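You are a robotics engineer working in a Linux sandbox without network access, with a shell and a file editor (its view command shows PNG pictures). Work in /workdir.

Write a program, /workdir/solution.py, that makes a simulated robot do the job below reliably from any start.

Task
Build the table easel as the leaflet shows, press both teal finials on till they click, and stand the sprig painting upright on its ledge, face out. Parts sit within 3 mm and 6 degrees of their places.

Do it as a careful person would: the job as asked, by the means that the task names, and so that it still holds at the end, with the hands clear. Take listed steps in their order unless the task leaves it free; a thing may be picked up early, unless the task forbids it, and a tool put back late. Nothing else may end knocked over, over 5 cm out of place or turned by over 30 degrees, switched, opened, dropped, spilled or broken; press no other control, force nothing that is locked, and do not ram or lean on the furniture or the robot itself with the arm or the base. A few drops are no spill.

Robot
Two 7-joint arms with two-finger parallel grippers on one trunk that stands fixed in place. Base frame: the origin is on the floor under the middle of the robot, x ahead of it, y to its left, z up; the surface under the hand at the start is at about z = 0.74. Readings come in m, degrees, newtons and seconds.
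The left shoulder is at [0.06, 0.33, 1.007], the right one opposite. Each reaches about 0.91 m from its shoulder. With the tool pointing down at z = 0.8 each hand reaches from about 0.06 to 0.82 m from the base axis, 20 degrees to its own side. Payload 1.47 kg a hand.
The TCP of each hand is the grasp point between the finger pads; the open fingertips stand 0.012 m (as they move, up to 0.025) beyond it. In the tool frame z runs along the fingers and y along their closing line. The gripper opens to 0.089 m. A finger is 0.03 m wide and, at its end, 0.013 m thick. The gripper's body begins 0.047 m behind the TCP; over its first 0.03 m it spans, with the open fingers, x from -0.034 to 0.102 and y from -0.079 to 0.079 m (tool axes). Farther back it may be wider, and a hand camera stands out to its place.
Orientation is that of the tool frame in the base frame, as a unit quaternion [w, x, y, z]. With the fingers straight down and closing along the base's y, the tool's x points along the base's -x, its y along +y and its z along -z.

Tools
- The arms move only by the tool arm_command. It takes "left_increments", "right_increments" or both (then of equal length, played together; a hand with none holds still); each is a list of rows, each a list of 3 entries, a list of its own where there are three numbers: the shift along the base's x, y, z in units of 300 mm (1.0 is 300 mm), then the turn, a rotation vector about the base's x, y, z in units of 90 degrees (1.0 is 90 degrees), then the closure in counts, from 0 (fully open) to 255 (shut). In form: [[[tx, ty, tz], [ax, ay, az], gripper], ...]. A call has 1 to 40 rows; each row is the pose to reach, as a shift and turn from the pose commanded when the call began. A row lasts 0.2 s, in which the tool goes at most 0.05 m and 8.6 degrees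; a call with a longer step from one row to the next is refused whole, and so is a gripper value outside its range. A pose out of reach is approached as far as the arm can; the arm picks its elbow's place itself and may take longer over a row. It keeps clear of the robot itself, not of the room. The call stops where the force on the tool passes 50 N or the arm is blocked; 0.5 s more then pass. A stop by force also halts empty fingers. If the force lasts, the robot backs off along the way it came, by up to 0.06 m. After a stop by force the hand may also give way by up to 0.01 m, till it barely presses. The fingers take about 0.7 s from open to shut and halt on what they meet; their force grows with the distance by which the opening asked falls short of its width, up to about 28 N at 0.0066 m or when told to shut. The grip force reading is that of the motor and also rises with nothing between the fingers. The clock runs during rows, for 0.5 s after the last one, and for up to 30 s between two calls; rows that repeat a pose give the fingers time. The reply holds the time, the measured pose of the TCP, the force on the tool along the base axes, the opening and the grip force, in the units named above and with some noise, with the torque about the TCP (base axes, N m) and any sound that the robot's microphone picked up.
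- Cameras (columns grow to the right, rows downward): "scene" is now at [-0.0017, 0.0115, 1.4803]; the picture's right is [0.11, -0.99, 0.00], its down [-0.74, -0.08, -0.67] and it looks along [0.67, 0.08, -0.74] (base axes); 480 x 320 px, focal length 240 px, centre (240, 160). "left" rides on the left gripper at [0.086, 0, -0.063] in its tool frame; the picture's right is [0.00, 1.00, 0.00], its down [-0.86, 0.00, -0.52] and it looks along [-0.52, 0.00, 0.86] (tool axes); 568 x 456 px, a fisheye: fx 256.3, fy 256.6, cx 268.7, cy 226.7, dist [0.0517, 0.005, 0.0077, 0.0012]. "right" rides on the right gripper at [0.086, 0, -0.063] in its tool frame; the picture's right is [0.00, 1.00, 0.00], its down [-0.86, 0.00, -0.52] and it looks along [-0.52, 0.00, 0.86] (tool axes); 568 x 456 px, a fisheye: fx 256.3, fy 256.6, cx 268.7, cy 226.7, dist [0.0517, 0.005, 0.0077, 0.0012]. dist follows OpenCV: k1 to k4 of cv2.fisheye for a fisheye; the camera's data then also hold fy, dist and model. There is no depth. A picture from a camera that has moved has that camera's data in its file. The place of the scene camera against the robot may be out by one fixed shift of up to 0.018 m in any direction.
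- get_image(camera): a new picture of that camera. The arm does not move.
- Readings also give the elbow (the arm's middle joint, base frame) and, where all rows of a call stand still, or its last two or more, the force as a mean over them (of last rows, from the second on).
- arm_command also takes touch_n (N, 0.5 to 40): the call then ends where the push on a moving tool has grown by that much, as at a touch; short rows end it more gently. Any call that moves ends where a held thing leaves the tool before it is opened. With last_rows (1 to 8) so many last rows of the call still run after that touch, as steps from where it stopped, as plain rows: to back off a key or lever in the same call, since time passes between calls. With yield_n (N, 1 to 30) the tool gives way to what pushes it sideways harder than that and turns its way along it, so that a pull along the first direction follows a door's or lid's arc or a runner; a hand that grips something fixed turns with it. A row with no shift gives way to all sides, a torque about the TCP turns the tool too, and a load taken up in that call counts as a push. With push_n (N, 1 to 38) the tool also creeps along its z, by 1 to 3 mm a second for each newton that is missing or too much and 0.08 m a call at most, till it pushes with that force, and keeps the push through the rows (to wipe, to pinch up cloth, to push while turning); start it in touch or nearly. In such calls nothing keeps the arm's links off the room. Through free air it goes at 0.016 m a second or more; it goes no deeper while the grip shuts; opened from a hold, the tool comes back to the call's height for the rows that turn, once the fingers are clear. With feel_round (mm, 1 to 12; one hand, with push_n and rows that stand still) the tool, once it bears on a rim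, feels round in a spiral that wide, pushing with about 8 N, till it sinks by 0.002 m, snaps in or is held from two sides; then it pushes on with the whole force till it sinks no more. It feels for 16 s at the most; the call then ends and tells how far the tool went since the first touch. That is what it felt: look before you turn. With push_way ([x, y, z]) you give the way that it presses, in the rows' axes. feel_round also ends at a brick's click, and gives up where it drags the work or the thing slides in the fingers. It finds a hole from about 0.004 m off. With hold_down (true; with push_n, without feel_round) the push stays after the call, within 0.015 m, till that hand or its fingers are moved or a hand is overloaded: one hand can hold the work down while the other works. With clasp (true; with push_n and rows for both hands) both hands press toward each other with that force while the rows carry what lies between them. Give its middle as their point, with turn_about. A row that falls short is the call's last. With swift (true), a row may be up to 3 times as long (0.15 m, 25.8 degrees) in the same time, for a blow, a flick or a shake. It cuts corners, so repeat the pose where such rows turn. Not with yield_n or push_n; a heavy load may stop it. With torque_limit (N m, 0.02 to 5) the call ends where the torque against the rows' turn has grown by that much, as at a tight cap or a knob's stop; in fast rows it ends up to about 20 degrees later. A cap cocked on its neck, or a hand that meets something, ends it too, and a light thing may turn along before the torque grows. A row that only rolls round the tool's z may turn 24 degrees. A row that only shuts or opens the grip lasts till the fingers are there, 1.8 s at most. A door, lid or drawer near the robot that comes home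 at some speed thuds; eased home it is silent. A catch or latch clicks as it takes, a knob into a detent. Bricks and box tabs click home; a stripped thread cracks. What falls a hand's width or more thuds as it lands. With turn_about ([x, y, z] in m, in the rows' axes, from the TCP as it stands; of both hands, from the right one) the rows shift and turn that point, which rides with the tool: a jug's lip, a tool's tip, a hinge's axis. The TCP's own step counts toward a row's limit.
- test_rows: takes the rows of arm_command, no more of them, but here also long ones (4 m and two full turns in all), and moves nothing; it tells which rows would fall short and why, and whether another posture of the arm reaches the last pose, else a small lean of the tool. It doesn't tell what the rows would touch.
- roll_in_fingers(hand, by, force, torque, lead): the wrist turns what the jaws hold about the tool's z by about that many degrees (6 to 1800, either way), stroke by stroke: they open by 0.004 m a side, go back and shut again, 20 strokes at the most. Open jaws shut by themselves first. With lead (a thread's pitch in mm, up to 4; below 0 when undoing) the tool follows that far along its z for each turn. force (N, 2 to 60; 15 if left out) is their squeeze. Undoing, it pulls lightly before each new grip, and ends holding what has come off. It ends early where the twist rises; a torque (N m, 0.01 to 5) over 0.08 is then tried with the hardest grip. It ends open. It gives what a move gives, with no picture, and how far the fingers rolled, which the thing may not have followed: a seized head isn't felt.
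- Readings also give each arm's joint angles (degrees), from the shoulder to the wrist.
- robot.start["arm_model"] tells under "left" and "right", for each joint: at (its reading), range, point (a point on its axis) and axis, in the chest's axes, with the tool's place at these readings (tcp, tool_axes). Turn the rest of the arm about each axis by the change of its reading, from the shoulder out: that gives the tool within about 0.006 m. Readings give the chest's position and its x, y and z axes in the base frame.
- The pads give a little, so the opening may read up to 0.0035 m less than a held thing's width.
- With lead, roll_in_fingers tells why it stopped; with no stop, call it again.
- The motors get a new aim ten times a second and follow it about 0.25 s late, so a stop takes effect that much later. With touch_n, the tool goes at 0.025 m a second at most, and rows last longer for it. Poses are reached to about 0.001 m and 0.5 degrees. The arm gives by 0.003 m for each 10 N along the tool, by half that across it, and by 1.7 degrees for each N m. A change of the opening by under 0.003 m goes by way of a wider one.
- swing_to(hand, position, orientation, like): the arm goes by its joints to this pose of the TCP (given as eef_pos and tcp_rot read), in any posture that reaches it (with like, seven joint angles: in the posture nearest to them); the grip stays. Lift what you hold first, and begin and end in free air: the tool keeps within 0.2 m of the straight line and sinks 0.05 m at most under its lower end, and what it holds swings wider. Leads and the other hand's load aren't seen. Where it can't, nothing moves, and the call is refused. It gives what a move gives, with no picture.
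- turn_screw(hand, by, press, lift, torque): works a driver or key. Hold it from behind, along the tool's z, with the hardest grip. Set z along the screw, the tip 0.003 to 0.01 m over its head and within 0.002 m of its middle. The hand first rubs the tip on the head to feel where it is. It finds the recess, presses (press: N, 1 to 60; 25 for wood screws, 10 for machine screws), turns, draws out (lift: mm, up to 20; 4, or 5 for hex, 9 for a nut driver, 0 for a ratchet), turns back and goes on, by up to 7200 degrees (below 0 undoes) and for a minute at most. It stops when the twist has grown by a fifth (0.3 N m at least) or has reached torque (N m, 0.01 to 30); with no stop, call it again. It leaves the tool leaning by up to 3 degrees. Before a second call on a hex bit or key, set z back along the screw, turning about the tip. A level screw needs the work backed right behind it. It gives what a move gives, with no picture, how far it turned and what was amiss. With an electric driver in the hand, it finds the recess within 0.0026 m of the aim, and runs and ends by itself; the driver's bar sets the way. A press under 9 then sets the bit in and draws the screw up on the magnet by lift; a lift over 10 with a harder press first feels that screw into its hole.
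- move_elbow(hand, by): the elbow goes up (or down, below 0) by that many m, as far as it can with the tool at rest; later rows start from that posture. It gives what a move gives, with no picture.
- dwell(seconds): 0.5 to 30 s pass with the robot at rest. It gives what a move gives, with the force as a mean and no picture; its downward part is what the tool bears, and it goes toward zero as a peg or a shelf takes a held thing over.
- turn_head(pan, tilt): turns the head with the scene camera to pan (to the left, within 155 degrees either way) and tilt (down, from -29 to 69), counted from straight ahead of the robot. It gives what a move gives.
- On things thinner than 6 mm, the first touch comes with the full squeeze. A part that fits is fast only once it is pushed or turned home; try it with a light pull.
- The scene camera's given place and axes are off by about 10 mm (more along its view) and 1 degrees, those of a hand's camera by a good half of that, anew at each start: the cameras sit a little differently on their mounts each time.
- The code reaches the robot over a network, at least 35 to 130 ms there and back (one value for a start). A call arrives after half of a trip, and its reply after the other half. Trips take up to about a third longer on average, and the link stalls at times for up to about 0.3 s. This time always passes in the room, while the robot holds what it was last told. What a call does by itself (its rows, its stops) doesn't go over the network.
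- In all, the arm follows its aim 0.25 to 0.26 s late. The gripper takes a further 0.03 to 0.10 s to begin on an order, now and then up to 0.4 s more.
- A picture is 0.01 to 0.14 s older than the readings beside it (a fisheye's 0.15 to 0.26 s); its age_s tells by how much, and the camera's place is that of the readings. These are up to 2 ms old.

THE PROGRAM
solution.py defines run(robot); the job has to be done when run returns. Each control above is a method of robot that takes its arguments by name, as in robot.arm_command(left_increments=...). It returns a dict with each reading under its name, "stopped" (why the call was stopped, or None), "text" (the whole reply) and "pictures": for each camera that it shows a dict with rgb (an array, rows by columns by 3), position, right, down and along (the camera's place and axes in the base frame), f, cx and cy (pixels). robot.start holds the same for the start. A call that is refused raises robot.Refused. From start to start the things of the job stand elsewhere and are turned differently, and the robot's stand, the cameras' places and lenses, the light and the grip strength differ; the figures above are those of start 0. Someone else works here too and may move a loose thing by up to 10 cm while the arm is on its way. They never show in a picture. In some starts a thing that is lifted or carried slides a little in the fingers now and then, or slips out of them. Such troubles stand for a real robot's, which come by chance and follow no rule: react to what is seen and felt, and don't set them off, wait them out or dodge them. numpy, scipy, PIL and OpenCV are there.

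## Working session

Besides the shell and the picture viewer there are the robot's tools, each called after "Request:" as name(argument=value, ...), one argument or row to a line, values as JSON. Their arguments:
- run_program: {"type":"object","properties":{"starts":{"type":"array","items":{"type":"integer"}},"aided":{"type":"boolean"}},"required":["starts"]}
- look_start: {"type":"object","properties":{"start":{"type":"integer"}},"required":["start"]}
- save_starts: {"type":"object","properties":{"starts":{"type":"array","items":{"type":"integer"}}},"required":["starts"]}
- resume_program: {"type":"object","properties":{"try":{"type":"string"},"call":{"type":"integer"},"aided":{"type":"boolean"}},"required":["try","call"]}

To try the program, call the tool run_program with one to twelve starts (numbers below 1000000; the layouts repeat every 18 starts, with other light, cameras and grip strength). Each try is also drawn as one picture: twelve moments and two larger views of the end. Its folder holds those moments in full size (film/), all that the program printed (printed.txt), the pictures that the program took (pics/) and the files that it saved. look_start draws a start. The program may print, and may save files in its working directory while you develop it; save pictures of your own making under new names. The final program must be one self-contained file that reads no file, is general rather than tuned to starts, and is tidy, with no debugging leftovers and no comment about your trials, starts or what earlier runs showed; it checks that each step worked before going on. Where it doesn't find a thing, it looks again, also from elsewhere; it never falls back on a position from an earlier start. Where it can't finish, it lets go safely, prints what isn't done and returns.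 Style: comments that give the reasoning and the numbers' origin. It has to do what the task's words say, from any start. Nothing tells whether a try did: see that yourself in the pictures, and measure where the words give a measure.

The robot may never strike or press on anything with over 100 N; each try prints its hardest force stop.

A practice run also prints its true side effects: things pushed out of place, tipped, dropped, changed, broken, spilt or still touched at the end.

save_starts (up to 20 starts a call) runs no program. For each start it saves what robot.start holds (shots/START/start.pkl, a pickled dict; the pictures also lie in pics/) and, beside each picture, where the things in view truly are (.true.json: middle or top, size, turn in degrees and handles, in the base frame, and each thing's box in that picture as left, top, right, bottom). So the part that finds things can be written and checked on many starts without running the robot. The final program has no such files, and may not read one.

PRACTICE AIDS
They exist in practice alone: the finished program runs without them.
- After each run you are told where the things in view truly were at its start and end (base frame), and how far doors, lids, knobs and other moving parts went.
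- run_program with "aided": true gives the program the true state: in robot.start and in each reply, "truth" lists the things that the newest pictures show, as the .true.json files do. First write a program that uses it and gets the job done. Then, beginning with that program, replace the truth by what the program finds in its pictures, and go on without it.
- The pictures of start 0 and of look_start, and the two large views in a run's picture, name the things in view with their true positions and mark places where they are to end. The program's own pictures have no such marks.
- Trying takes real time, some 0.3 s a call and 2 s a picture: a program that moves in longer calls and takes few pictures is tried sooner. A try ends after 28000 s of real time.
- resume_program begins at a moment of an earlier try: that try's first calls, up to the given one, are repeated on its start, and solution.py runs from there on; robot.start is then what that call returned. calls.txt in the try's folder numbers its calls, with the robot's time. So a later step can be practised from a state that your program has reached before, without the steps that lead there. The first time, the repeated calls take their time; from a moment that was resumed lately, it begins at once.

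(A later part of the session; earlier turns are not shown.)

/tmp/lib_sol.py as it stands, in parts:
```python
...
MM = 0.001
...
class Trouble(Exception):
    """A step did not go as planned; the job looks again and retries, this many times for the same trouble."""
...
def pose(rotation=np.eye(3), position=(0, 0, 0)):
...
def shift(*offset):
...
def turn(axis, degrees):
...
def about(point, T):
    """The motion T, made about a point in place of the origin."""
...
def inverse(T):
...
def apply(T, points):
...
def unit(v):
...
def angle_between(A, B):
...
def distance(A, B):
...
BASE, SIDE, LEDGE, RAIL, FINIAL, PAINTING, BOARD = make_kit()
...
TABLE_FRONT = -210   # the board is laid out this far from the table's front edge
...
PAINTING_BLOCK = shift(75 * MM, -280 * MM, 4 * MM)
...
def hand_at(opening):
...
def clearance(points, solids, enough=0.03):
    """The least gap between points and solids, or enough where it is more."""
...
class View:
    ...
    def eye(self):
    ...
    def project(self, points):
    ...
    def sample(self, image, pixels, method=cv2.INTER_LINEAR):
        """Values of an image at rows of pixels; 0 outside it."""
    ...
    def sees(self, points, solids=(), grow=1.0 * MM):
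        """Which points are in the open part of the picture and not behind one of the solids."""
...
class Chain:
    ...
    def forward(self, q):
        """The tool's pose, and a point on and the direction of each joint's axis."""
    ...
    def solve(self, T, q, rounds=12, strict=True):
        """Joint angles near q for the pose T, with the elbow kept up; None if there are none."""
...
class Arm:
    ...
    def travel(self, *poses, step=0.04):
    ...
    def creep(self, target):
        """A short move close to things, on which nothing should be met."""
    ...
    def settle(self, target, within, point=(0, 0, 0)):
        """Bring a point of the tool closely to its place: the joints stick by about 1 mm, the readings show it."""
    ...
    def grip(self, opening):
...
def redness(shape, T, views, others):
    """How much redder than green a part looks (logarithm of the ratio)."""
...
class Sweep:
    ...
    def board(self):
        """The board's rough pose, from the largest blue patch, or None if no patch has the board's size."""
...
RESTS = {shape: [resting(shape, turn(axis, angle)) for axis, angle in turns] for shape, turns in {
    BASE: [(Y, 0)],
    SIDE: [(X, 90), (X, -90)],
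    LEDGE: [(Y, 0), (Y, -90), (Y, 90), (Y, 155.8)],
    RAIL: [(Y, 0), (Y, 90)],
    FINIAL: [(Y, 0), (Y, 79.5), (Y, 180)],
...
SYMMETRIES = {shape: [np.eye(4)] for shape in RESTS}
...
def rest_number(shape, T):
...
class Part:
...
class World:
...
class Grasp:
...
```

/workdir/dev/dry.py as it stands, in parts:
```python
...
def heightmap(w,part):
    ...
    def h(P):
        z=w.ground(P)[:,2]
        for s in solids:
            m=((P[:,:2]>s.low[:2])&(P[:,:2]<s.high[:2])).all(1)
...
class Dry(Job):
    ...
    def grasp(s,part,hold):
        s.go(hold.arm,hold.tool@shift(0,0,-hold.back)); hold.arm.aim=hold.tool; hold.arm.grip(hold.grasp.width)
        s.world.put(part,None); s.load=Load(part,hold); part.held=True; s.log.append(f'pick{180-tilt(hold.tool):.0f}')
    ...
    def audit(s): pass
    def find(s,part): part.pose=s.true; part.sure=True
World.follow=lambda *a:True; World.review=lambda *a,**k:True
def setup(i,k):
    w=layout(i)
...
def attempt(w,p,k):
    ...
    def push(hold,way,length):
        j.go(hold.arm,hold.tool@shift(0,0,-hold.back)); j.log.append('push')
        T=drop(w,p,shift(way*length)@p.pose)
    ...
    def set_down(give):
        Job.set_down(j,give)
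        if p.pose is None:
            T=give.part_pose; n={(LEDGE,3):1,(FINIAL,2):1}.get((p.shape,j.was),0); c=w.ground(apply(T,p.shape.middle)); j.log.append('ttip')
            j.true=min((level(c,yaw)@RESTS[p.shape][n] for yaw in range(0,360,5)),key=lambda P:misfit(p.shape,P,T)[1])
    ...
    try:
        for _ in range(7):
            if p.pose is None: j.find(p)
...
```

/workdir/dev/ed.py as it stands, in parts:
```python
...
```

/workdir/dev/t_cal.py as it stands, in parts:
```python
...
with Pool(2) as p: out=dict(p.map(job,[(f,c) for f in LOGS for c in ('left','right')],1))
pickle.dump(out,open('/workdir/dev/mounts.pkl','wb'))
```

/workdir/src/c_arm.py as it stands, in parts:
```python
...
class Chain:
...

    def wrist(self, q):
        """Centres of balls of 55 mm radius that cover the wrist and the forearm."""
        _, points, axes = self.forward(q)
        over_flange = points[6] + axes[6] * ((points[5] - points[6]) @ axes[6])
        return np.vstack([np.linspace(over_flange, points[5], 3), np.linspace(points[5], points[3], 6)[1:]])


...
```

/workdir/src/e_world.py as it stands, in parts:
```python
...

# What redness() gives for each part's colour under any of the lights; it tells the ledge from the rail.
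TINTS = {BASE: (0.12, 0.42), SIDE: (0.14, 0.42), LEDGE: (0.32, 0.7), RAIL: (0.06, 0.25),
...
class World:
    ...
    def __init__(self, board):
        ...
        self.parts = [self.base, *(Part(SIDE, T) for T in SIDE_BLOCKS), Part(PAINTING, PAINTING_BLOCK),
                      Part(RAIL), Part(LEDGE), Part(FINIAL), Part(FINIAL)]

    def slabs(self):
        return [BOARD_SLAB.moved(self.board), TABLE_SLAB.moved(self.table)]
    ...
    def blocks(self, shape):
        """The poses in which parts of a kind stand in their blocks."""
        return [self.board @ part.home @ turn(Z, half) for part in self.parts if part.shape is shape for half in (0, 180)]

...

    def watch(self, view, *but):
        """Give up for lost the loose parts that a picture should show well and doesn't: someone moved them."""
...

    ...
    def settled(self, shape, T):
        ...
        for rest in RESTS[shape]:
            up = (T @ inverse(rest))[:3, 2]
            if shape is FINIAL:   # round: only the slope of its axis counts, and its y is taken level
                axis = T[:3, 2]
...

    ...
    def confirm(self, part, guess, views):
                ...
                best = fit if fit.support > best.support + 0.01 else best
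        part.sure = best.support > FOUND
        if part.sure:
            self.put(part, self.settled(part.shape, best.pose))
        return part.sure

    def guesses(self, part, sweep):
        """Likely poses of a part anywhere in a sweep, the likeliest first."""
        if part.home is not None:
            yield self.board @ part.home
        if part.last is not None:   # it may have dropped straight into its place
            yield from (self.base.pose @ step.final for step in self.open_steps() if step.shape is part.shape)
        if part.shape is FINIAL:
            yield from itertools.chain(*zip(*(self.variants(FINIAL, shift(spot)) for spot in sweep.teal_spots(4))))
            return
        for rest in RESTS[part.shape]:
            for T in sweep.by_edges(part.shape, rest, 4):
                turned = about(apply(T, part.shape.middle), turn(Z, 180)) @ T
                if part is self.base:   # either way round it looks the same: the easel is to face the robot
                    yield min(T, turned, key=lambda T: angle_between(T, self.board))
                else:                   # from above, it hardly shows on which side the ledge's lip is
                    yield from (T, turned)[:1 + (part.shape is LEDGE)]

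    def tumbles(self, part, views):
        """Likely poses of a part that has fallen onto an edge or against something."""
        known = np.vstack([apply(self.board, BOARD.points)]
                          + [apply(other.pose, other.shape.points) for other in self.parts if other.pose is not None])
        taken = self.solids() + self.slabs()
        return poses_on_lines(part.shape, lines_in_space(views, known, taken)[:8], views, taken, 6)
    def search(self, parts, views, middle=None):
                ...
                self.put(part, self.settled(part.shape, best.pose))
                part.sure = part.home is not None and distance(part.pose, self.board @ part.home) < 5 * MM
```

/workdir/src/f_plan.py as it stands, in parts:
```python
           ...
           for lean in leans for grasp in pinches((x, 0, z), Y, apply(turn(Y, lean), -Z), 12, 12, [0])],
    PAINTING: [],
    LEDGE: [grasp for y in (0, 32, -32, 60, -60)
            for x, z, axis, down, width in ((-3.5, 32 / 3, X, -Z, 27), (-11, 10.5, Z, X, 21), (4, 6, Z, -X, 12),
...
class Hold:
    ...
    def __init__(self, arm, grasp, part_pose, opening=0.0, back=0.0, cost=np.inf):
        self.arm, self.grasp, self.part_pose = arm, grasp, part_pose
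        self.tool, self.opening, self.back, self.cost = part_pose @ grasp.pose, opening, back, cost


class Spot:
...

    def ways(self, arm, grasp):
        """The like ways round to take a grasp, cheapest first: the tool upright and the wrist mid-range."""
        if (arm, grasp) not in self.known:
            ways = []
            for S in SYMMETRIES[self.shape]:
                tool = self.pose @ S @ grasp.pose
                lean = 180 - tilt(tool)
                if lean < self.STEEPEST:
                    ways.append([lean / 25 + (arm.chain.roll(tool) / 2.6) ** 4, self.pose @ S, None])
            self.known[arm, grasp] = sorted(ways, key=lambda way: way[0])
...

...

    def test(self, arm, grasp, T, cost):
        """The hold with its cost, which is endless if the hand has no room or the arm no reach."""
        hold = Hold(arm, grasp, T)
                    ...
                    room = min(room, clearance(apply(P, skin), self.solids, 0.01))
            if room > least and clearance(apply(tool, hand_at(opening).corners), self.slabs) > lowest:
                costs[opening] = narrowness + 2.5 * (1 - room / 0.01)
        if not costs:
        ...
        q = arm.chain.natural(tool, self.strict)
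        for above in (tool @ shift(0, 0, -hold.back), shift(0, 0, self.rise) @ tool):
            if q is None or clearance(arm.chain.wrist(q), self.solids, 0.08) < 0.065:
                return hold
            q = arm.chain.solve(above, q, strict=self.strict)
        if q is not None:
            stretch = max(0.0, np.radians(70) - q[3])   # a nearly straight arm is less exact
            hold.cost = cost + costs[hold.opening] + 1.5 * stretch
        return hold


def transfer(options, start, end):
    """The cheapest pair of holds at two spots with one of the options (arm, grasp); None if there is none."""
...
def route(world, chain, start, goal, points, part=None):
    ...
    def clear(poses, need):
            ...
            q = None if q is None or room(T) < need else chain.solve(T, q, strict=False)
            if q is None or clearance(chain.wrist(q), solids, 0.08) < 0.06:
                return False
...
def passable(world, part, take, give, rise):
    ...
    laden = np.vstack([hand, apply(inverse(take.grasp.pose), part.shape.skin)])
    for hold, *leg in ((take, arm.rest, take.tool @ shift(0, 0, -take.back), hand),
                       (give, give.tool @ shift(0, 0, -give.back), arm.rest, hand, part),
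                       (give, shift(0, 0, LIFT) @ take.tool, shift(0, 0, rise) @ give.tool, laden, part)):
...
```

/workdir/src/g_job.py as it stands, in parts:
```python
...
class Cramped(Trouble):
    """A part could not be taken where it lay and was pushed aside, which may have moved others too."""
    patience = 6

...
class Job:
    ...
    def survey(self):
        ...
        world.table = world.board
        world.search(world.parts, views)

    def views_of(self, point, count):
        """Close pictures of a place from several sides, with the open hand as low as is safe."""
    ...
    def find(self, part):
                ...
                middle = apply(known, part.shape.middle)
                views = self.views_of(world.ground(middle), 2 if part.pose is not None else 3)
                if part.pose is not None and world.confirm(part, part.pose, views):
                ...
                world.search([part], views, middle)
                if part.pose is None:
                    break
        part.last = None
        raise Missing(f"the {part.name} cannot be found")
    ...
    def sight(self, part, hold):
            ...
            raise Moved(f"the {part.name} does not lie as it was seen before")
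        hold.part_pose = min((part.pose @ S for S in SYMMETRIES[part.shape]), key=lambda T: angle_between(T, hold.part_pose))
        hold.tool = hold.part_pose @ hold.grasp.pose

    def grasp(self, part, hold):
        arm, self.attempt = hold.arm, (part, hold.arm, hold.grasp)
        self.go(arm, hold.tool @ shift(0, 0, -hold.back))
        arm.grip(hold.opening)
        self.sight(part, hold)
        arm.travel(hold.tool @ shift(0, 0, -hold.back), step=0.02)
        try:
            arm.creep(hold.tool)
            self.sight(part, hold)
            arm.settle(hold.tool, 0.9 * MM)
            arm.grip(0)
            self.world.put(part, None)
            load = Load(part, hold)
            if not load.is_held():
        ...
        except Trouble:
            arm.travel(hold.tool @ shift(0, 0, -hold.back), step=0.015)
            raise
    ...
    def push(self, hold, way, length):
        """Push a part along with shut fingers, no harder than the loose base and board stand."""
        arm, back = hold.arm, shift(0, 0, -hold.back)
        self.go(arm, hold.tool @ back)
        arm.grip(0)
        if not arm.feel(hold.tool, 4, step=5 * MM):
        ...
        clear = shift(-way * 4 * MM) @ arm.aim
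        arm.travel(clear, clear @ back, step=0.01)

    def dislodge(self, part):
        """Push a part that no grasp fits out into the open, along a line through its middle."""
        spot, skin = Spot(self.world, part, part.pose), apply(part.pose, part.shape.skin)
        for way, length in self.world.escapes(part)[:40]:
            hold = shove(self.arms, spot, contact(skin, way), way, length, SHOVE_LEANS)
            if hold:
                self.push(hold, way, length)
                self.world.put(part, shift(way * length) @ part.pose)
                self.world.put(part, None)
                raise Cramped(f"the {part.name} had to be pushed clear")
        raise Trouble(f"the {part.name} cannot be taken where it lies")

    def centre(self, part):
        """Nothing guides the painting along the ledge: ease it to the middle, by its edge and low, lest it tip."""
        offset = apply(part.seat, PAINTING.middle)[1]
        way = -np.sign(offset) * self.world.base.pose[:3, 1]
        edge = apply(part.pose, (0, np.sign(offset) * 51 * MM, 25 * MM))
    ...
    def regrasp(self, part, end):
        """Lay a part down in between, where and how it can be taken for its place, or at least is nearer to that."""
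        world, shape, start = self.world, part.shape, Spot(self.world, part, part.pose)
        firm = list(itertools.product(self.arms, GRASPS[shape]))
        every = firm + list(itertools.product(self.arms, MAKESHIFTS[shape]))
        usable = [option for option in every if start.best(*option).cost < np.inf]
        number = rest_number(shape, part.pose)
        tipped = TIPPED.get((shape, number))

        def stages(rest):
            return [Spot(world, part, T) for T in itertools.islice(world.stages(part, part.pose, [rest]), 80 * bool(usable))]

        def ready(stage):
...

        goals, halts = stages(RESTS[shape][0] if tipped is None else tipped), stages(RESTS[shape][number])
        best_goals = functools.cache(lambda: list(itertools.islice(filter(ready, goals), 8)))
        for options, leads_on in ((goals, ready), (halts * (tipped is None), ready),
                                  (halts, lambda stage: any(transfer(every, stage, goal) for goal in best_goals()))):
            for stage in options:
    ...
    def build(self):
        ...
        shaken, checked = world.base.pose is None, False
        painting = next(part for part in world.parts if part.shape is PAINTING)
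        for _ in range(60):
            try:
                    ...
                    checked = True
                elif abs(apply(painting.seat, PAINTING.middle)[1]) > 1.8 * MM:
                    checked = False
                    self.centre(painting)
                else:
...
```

```bash
cd /workdir/dev; cat > /tmp/e1.py <<'E'
import sys,re; sys.path.insert(0,'/workdir/dev')
from ed import sub
# ---- keep the wrist off the robot's own body
sub('c','''    def wrist(self, q):
        """Centres of balls of 55 mm radius that cover the wrist and the forearm."""
        _, points, axes = self.forward(q)
        over_flange = points[6] + axes[6] * ((points[5] - points[6]) @ axes[6])
        return np.vstack([np.linspace(over_flange, points[5], 3), np.linspace(points[5], points[3], 6)[1:]])
''','''    def wrist_room(self, q, solids):
        """How far the wrist and the forearm, as balls of 55 mm radius, are from solids and from the robot's body."""
        _, points, axes = self.forward(q)
        wrist = np.linspace(points[6] + axes[6] * ((points[5] - points[6]) @ axes[6]), points[5], 3)
        # By test_rows, the wrist must stay 0.06 m before the shoulders and 0.24 m from the other one.
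        chest = (wrist - self.shoulder)[:, 0].min() - 0.06
        other_arm = np.linalg.norm(wrist - self.shoulder * (1, -1, 1), axis=1).min() - 0.24
        balls = np.vstack([wrist, np.linspace(points[5], points[3], 6)[1:]])
        return min(clearance(balls, solids, 0.08) - 0.055, chest, other_arm)
''')
sub('f','clearance(arm.chain.wrist(q), self.solids, 0.08) < 0.065','arm.chain.wrist_room(q, self.solids) < 0.01')
sub('f','clearance(chain.wrist(q), solids, 0.08) < 0.06','chain.wrist_room(q, solids) < 0.005')
# ---- the painting's face
sub('e','''# What redness() gives''','''# Turns that leave the painting's shape the same, and spots all over its sheet, to tell those apart by.
FLIPS = [about((0.5 * MM, 0, 51 * MM), turn(X, roll) @ turn(Z, half)) for roll in (0, 90, -90, 180) for half in (0, 180)]
SHEET = np.array([(-6, y, 51 + z) for y in range(-42, 43, 6) for z in range(-42, 43, 6)]) * MM

# What redness() gives''')
sub('e','''                      Part(RAIL), Part(LEDGE), Part(FINIAL), Part(FINIAL)]
''','''                      Part(RAIL), Part(LEDGE), Part(FINIAL), Part(FINIAL)]
        self.painting, self.picture = self.parts[3], None   # the picture is its hues as it stood in its block
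''')
sub('e','''        return [self.board @ part.home @ turn(Z, half) for part in self.parts if part.shape is shape for half in (0, 180)]''','''        turns = FLIPS if shape is PAINTING else (np.eye(4), turn(Z, 180))
        return [self.board @ part.home @ T for part in self.parts if part.shape is shape for T in turns]''')
sub('e','''        part.sure = best.support > FOUND
        if part.sure:
            self.put(part, self.settled(part.shape, best.pose))
        return part.sure
''','''        part.sure = best.support > FOUND
        if part.sure:
            T = self.settled(shape, best.pose)
            self.put(part, self.oriented(T, views) if shape is PAINTING else T)
        return part.sure

    def hues(self, T, views):
        """From yellow to purple, the hue at each spot of the painting's sheet; nan where no picture shows it."""
        spots, total, weights = apply(T, SHEET), 0, 0
        for view in views:
            weight = view.sees(spots, self.solids(self.painting)) * np.maximum(unit(spots - view.eye) @ T[:3, 0] - 0.2, 0)
            _, green, blue = view.sample(view.smooth, view.project(spots)[None])[0].T + 10
            total, weights = total + weight * np.log(green / blue), weights + weight
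        return total / np.where(weights > 0, weights, np.nan)

    def oriented(self, T, views):
        """The painting's pose, turned as its picture shows. If only its plain back shows, it has likely fallen forward."""
        def likeness(T):
            pairs = np.array([self.hues(T, views), self.picture])
            pairs = pairs[:, ~np.isnan(pairs).any(0)]
            if pairs.shape[1] < len(SHEET) / 3:
                return 0.5 + 0.05 * (T[2, 2] - T[0, 2])
            (seen, shared), (_, known) = np.cov(pairs)
            return shared / np.sqrt(known * max(seen, 0.1 * known))   # plain wood is like nothing

        return max((T @ flip for flip in FLIPS), key=likeness)
''')
sub('e','''                part.sure = part.home is not None and distance(part.pose, self.board @ part.home) < 5 * MM''','''                untouched = part.home is not None and part.last is None
                part.sure = untouched and distance(part.pose, self.board @ part.home) < 5 * MM''')
sub('e','''            up = (T @ inverse(rest))[:3, 2]
''','''            up = (T @ inverse(rest))[:3, 2]
''')
sub('e','''    def watch(self, view, *but):''','''    def slides(self):
        """Pushes along its edges (way, length) that start the flat painting on a course of up to three to the
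        table's front edge, with its pose at the end; short and roomy courses first."""
        step, T, solids = 0.01, self.painting.pose, self.solids(self.painting)
        skin, middle = apply(T, PAINTING.skin), apply(T, PAINTING.middle)
        axes, touching = unit(T[:3, 1:3].T * (1, 1, 0)), min(clearance(skin, solids), 4 * MM) - 1.5 * MM

        @functools.cache
        def survey(*cell):
            offset = step * np.array(cell) @ axes
            x, y, _ = apply(inverse(self.table), middle + offset)
            inside = x - TABLE_FRONT * MM   # at 20 to 30 mm a finger fits under it, and it is still safe from falling
            room = clearance(skin + offset, solids, 0.015)
            return (np.inf if room < touching or inside < 0.019 or abs(y) > 0.37 else 1 + 400 * (0.015 - room)), inside < 0.03

        courses, ends = {}, [(0, (0, 0), None, None)]
        for _ in range(3):
            starts, ends = {cell: rest for *rest, in [] for cell in []} or ends, {}
            for cost, origin, first, last in starts:
                for way in ((1, 0), (-1, 0), (0, 1), (0, -1)):
                    fingers = middle + (step * np.array(origin) - 0.072 * np.array(way)) @ axes + np.outer((0, 0.04), Z)
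                    if first and (np.dot(way, last) or clearance(fingers, solids) < 0.018):
                        continue
                    total = cost + 15
                    for count in range(1, 60):
                        cell = (origin[0] + count * way[0], origin[1] + count * way[1])
                        effort, arrived = survey(*cell)
                        total += effort
                        if total == np.inf:
                            break
                        push = first or (way, count)
                        if arrived and total < courses.get((push[0], cell), (np.inf,))[0]:
                            courses[push[0], cell] = total, push[1]
                        if total < ends.get((cell, way, push[0]), (np.inf,))[0]:
                            ends[cell, way, push[0]] = total, cell, push, way
            ends = list(ends.values())
        for (way, cell), (_, count) in sorted(courses.items(), key=lambda course: course[1]):
            end = middle + step * np.array(cell) @ axes
            end[2] = self.table[2, 3] + 3 * MM
            flat = np.array([np.cross(*axes), axes[0], np.cross(np.cross(*axes), axes[0])])
            yield np.array(way) @ axes, step * count, pose(unit(flat).T, end) @ shift(-PAINTING.middle)

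    def watch(self, view, *but):''')
sub('e','''            starts, ends = {cell: rest for *rest, in [] for cell in []} or ends, {}
''','''            starts, ends = ends, {}
''')
# ---- grasps and holds
sub('f','''    PAINTING: [],
''','''    # By any edge; near a corner, a hand that leans first one way and then the other turns it by a quarter.
    PAINTING: [Grasp(flip @ grasp.pose, grasp.width, grasp.cost) for flip in FLIPS[::2]
               for y, leans in ((0, (0, 25, -25, 45, -45)), (30, (0, -25, -45)), (-30, (0, 25, 45)))
               for grasp in pinches((0.5, y, 95), X, -Z, 12, 15, leans, abs(y) / 60)],
''')
sub('f','''        self.tool, self.opening, self.back, self.cost = part_pose @ grasp.pose, opening, back, cost
''','''        self.opening, self.back, self.cost = opening, back, cost
        self.lead_in = [np.eye(4)]   # shifts from the tool's pose by which the open fingers get there

    @property
    def tool(self):
        return self.part_pose @ self.grasp.pose

    @property
    def entry(self):
        return self.lead_in[0] @ self.tool

    @property
    def outside(self):
        return self.entry @ shift(0, 0, -self.back)
''')
sub('f','''    def ways(self, arm, grasp):
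''','''    def poses(self, grasp):
        return [self.pose @ S for S in SYMMETRIES[self.shape]]

    def ways(self, arm, grasp):
''')
sub('f','''            for S in SYMMETRIES[self.shape]:
                tool = self.pose @ S @ grasp.pose
''','''            for T in self.poses(grasp):
                tool = T @ grasp.pose
''')
sub('f','** 4, self.pose @ S, None])','** 4, T, None])')
sub('f','clearance(apply(tool, hand_at(opening).corners), self.slabs) > lowest:\n                costs','clearance(apply(tool, skin), self.slabs, 0.01) > lowest:\n                costs')
sub('f','''        for above in (tool @ shift(0, 0, -hold.back), shift(0, 0, self.rise) @ tool):
            if q is None or arm.chain.wrist_room(q, self.solids) < 0.01:
                return hold
            q = arm.chain.solve(above, q, strict=self.strict)
        if q is not None:
            stretch = max(0.0, np.radians(70) - q[3])   # a nearly straight arm is less exact
            hold.cost = cost + costs[hold.opening] + 1.5 * stretch
        return hold
''','''        for P in (tool, hold.outside, shift(0, 0, self.rise) @ tool):
            q = None if q is None else arm.chain.solve(P, q, strict=self.strict)
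            if q is None or arm.chain.wrist_room(q, self.solids) < (0.01 if self.strict else 0.005):
                return hold
        stretch = max(0.0, np.radians(70) - q[3])   # a nearly straight arm is less exact
        hold.cost = cost + costs[hold.opening] + 1.5 * stretch
        return hold


class Scoop(Spot):
    """The painting, lying flat. It is too wide for the fingers, but where an edge overhangs, the lower finger
    of a leaning hand can lift that edge until the painting lies between the pads."""
    STEEPEST = 72

    def raising(self, grasp, degrees):
        """The motion that lifts the grasped edge about the opposite one, and a point of that edge's underside."""
        offset = apply(grasp.pose, (0, 0, 0.012)) - PAINTING.middle
        out = max((Y, -Y, Z, -Z), key=lambda way: way @ offset)
        down = -np.sign(self.pose[2, 0]) * X
        near, far = (apply(self.pose, PAINTING.middle + 6 * MM * down + sign * 51 * MM * out) for sign in (1, -1))
        return about(far, turn(self.pose[:3, :3] @ np.cross(down, out), degrees)), near

    def poses(self, grasp):
        return [self.raising(grasp, degrees)[0] @ self.pose for degrees in (35, 45, 55)]

    def test(self, arm, grasp, T, cost):
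        angle = angle_between(self.pose, T)
        # Wide enough for the upper finger to pass over the painting while the lower one passes under it.
        opening = (0.02 + 0.019 * np.sin(np.radians(angle))) / np.cos(np.radians(angle))
        slack = (opening - grasp.width) / 2   # the last of the lift is done by the closing finger
        up, near = T[:3, 0] * np.sign(T[2, 0]), self.raising(grasp, 0)[1]
        hold = Hold(arm, grasp, T)
        lead_in = [shift(apply(self.raising(grasp, degrees)[0], near) - apply(T @ inverse(self.pose), near) + slack * up)
                   for degrees in np.linspace(-2.5, angle - np.degrees(slack / 0.102), 8)[:-1]] + hold.lead_in
        entry = super().test(arm, Grasp(inverse(self.pose) @ lead_in[0] @ hold.tool, opening - 0.018, 0), self.pose, 0)
        if entry.cost < np.inf and entry.opening > opening - MM and clearance(apply(T, PAINTING.skin), self.solids) > -MM:
            hold = super().test(arm, grasp, T, cost + entry.cost + angle / 15)
            hold.lead_in, hold.opening, hold.back = lead_in, opening, 0.035
        return hold
''')
sub('f','''(take, arm.rest, take.tool @ shift(0, 0, -take.back), hand),
                       (give, give.tool @ shift(0, 0, -give.back), arm.rest, hand, part),''','''(take, arm.rest, take.outside, hand), (give, give.outside, arm.rest, hand, part),''')
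# ---- the job
sub('g','''        hold.part_pose = min((part.pose @ S for S in SYMMETRIES[part.shape]), key=lambda T: angle_between(T, hold.part_pose))
        hold.tool = hold.part_pose @ hold.grasp.pose
''','''        now = min((part.pose @ S for S in SYMMETRIES[part.shape]), key=lambda T: angle_between(T, before))
        hold.part_pose = now @ inverse(before) @ hold.part_pose
''')
sub('g','''        self.go(arm, hold.tool @ shift(0, 0, -hold.back))
        arm.grip(hold.opening)
        self.sight(part, hold)
        arm.travel(hold.tool @ shift(0, 0, -hold.back), step=0.02)
        try:
            arm.creep(hold.tool)
            self.sight(part, hold)
            arm.settle(hold.tool, 0.9 * MM)
            arm.grip(0)
            self.world.put(part, None)
''','''        self.go(arm, hold.outside)
        arm.grip(hold.opening)
        self.sight(part, hold)
        arm.travel(hold.outside, step=0.02)
        try:
            arm.creep(hold.entry)
            self.sight(part, hold)
            arm.settle(hold.entry, 0.9 * MM)
            self.world.put(part, None)
            if hold.lead_in[1:]:
                arm.travel(*(T @ hold.tool for T in hold.lead_in[1:]), step=5 * MM)
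            arm.grip(0)
''')
sub('g','''            arm.travel(hold.tool @ shift(0, 0, -hold.back), step=0.015)''','''            arm.travel(*(T @ hold.tool for T in hold.lead_in[-2::-1]), hold.outside, step=0.015)''')
sub('g','''        arm, back = hold.arm, shift(0, 0, -hold.back)
        self.go(arm, hold.tool @ back)
''','''        arm = hold.arm
        self.go(arm, hold.outside)
''')
sub('g','''        arm.travel(clear, clear @ back, step=0.01)''','''        arm.travel(clear, clear @ shift(0, 0, -hold.back), step=0.01)''')
s=open('/workdir/src/g_job.py').read(); i=s.index('    def dislodge('); j=s.index('    def centre(')
s=s[:i]+'''    def dislodge(self, part):
        """Push a part that no grasp fits into the open, or the flat painting on toward where it can be scooped up."""
        world, spot, skin = self.world, Spot(self.world, part, part.pose), apply(part.pose, part.shape.skin)
        options = list(itertools.product(self.arms, MAKESHIFTS[PAINTING]))
        slides = itertools.islice(world.slides(), 60) if lies_flat(part) else ()
        slides = ((way, min(length, 0.14)) for way, length, end in slides if Scoop(world, part, end).usable(options, 1))
        for way, length in itertools.chain(itertools.islice(slides, 10), world.escapes(part)[:40]):
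            hold = shove(self.arms, spot, contact(skin, way), way, length, SHOVE_LEANS)
            if hold and route(world, hold.arm.chain, hold.arm.rest, hold.outside, hand_at(0).skin):
                self.push(hold, way, length)
                world.put(part, shift(way * length) @ part.pose)
                world.put(part, None)
                raise Cramped(f"the {part.name} had to be pushed")
        raise Trouble(f"the {part.name} cannot be taken where it lies")

'''+s[j:]
open('/workdir/src/g_job.py','w').write(s)
sub('f','''    def test(self, arm, grasp, T, cost):
        """The hold with its cost''','''    def usable(self, options, most=None):
        """Those of the options (arm, grasp) that can be taken here."""
        return list(itertools.islice((option for option in options if self.best(*option).cost < np.inf), most))

    def test(self, arm, grasp, T, cost):
        """The hold with its cost''')
sub('f','''def transfer(options''','''def lies_flat(part):
    return part.shape is PAINTING and abs(part.pose[2, 0]) > 0.8


def transfer(options''')
sub('g','''        world, shape, start = self.world, part.shape, Spot(self.world, part, part.pose)
''','''        world, shape = self.world, part.shape
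        start = (Scoop if lies_flat(part) else Spot)(world, part, part.pose)
''')
sub('g','''        usable = [option for option in every if start.best(*option).cost < np.inf]
        number = rest_number(shape, part.pose)
''','''        usable, number = start.usable(every), rest_number(shape, part.pose)
''')
sub('g','''        def stages(rest):
            return [Spot(world, part, T) for T in itertools.islice(world.stages(part, part.pose, [rest]), 80 * bool(usable))]
''','''        def stages(*rests):
            return [Spot(world, part, T) for T in itertools.islice(world.stages(part, part.pose, rests), 80 * bool(usable))]
''')
sub('g','''        goals, halts = stages(RESTS[shape][0] if tipped is None else tipped), stages(RESTS[shape][number])
''','''        goals = stages(RESTS[shape][0] if tipped is None else tipped)
        halts = stages(*[RESTS[shape][0] @ flip for flip in FLIPS] if shape is PAINTING else [RESTS[shape][number]])
''')
sub('g','''for goal in best_goals()))):''','''for goal in best_goals())),
                                  (halts * lies_flat(part), lambda stage: True)):''')
sub('g','''        if part.pose is None:
            self.find(part)
        if part.shape is not FINIAL''','''        if part.pose is None or part.shape is PAINTING and not part.sure:
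            self.find(part)
        if part.shape is not FINIAL''')
sub('g','2 if part.pose is not None else 3)','3 if part.pose is None or part.shape is PAINTING else 2)')
sub('g','''        world.search(world.parts, views)
''','''        world.search(world.parts, views)
        world.picture = world.hues(world.board @ PAINTING_BLOCK, views)
''')
sub('g','''        painting = next(part for part in world.parts if part.shape is PAINTING)
''','')
sub('g','abs(apply(painting.seat','abs(apply(world.painting.seat')
sub('g','self.centre(painting)','self.centre(world.painting)')
sub('g','''    """A part could not be taken where it lay and was pushed aside, which may have moved others too."""
    patience = 6''','''    """A part could not be taken where it lay and was pushed aside, which may have moved others too."""
    patience = 8''')
s=open('dry.py').read()
s=s.replace("s.go(hold.arm,hold.tool@shift(0,0,-hold.back)); hold.arm.aim=hold.tool;","s.go(hold.arm,hold.outside); hold.arm.aim=hold.tool; s.log+=[f'-scoop{angle_between(hold.part_pose,part.pose):.0f}{hold.arm.name[0]}']*(len(hold.lead_in)>1);")
s=s.replace("def find(s,part): part.pose=s.true; part.sure=True","def find(s,part):\n        if part.pose is None: part.pose=s.true\n        part.sure=True")
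s=s.replace("j.log.append('push')","j.log.append(f'push{length*1000:.0f}')").replace("for _ in range(7):","for _ in range(11):")
s=s.replace("""        z=w.ground(P)[:,2]
""","""        z=w.ground(P)[:,2]; z[apply(inverse(w.table),P)[:,0]<-0.21]=0
""")
s=s.replace("""        if p.pose is None:
            T=give.part_pose;""","""        if p.pose is None and p.shape is PAINTING: j.true=give.part_pose
        elif p.pose is None:
            T=give.part_pose;""")
open('dry.py','w').write(s)
E
python3 /tmp/e1.py; cat > /tmp/v7.py <<'E'
import sys; sys.path.insert(0,'/workdir/dev')
from dbg import *
L=Log('031_start34'); w=L.world(15); w.picture=w.hues(w.board@PAINTING_BLOCK,[L.view(n) for n in range(1,15)]); print(np.isnan(w.picture).mean(),np.nanstd(w.picture))
for ns,k in (((53,54),55),((61,62),63),((58,59,60),63),((44,),44),((45,),45)):
    w2=L.world(k); w2.picture=w.picture; vs=[L.view(n) for n in ns]; T=w2.painting.pose
    if T is None: continue
    out=[]
    for F in FLIPS:
        pairs=np.array([w2.hues(T@F,vs),w.picture]); pairs=pairs[:,~np.isnan(pairs).any(0)]
        if pairs.shape[1]<75: out.append('-'); continue
        (a,b),(_,c)=np.cov(pairs); out.append(f'{b/np.sqrt(c*max(a,0.1*c)):.2f}({np.sqrt(a/c):.2f})')
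    print(ns,out,w2.oriented(T,vs)[:3,:3].round(1).tolist())
E
python3 /tmp/v7.py; cat > /tmp/d2.py <<'E'
import sys; sys.path.insert(0,'/workdir/dev')
from dry import *
for i in eval(sys.argv[1]):
    t0=time.time(); w,p=case(i,6,0); T=p.pose; print(i,'base',(w.base.pose[:2,3]*1000).round(),'at',(apply(inverse(w.board)@T,PAINTING.middle)*1000).round(),'up' if T[2,0]<0 else 'down',attempt(w,p,6),f'{time.time()-t0:.0f}s',flush=True)
E
(timeout 500 python3 /tmp/d2.py "range(0,18,2)" > /tmp/o1 2>&1 & sleep 3; timeout 500 python3 /tmp/d2.py "range(1,18,2)" > /tmp/o2 2>&1; wait); cat /tmp/o1 /tmp/o2
```

```text
0.10666666666666667 0.19517467791435922
(61, 62) ['-0.32(0.76)', '-', '0.99(0.77)', '-', '0.01(0.73)', '-', '-0.24(0.71)', '-'] [[0.3, 0.2, 0.9], [0.1, 1.0, -0.2], [-0.9, 0.1, 0.3]]
(58, 59, 60) ['-0.32(0.74)', '-', '0.99(0.74)', '-', '0.02(0.71)', '-', '-0.24(0.69)', '-'] [[0.3, 0.2, 0.9], [0.1, 1.0, -0.2], [-0.9, 0.1, 0.3]]
(44,) ['-', '-', '-', '-', '-', '-', '-', '-'] [[1.0, -0.0, -0.0], [0.0, 1.0, 0.0], [0.0, -0.0, 1.0]]
(45,) ['-', '-', '-', '-', '-', '-', '-', '-'] [[1.0, -0.0, -0.0], [0.0, 1.0, 0.0], [0.0, -0.0, 1.0]]
Traceback (most recent call last):
  File "/tmp/d2.py", line 4, in <module>
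    t0=time.time(); w,p=case(i,6,0); T=p.pose; print(i,'base',(w.base.pose[:2,3]*1000).round(),'at',(apply(inverse(w.board)@T,PAINTING.middle)*1000).round(),'up' if T[2,0]<0 else 'down',attempt(w,p,6),f'{time.time()-t0:.0f}s',flush=True)
                                                                                                                                                                                          ~~~~~~~^^^^^^^
  File "/workdir/dev/dry.py", line 103, in attempt
    with contextlib.suppress(Cramped): j.do(STEPS[k])
                                       ~~~~^^^^^^^^^^
  File "/tmp/lib_sol.py", line 2249, in do
    return self.regrasp(part, end)
           ~~~~~~~~~~~~^^^^^^^^^^^
  File "/tmp/lib_sol.py", line 2227, in regrasp
    (halts * lies_flat(part), lambda stage: True)):
     ~~~~~~^~~~~~~~~~~~~~~~~
TypeError: can't multiply sequence by non-int of type 'numpy.bool'
Traceback (most recent call last):
  File "/tmp/d2.py", line 4, in <module>
    t0=time.time(); w,p=case(i,6,0); T=p.pose; print(i,'base',(w.base.pose[:2,3]*1000).round(),'at',(apply(inverse(w.board)@T,PAINTING.middle)*1000).round(),'up' if T[2,0]<0 else 'down',attempt(w,p,6),f'{time.time()-t0:.0f}s',flush=True)
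                                                                                                                                                                                          ~~~~~~~^^^^^^^
  File "/workdir/dev/dry.py", line 103, in attempt
    with contextlib.suppress(Cramped): j.do(STEPS[k])
                                       ~~~~^^^^^^^^^^
  File "/tmp/lib_sol.py", line 2249, in do
    return self.regrasp(part, end)
           ~~~~~~~~~~~~^^^^^^^^^^^
  File "/tmp/lib_sol.py", line 2227, in regrasp
    (halts * lies_flat(part), lambda stage: True)):
     ~~~~~~^~~~~~~~~~~~~~~~~
TypeError: can't multiply sequence by non-int of type 'numpy.bool'
```

```bash
cd /workdir; ls; wc -l src/*.py; cat dev/build.sh; cat /tmp/d2.py; grep -n "lies_flat" src/*.py
```

```text
dev
pics
runs
shots
solution.py
src
start0
   340 src/a_geom.py
   125 src/b_view.py
   202 src/c_arm.py
   390 src/d_see.py
   415 src/e_world.py
   329 src/f_plan.py
   550 src/g_job.py
  2351 total
#!/bin/bash
cd /workdir; cat src/*.py "$@" > solution.py
import sys; sys.path.insert(0,'/workdir/dev')
from dry import *
for i in eval(sys.argv[1]):
    t0=time.time(); w,p=case(i,6,0); T=p.pose; print(i,'base',(w.base.pose[:2,3]*1000).round(),'at',(apply(inverse(w.board)@T,PAINTING.middle)*1000).round(),'up' if T[2,0]<0 else 'down',attempt(w,p,6),f'{time.time()-t0:.0f}s',flush=True)
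src/f_plan.py:203:def lies_flat(part):
src/g_job.py:373:        slides = itertools.islice(world.slides(), 60) if lies_flat(part) else ()
src/g_job.py:409:        start = (Scoop if lies_flat(part) else Spot)(world, part, part.pose)
src/g_job.py:426:                                  (halts * lies_flat(part), lambda stage: True)):
```

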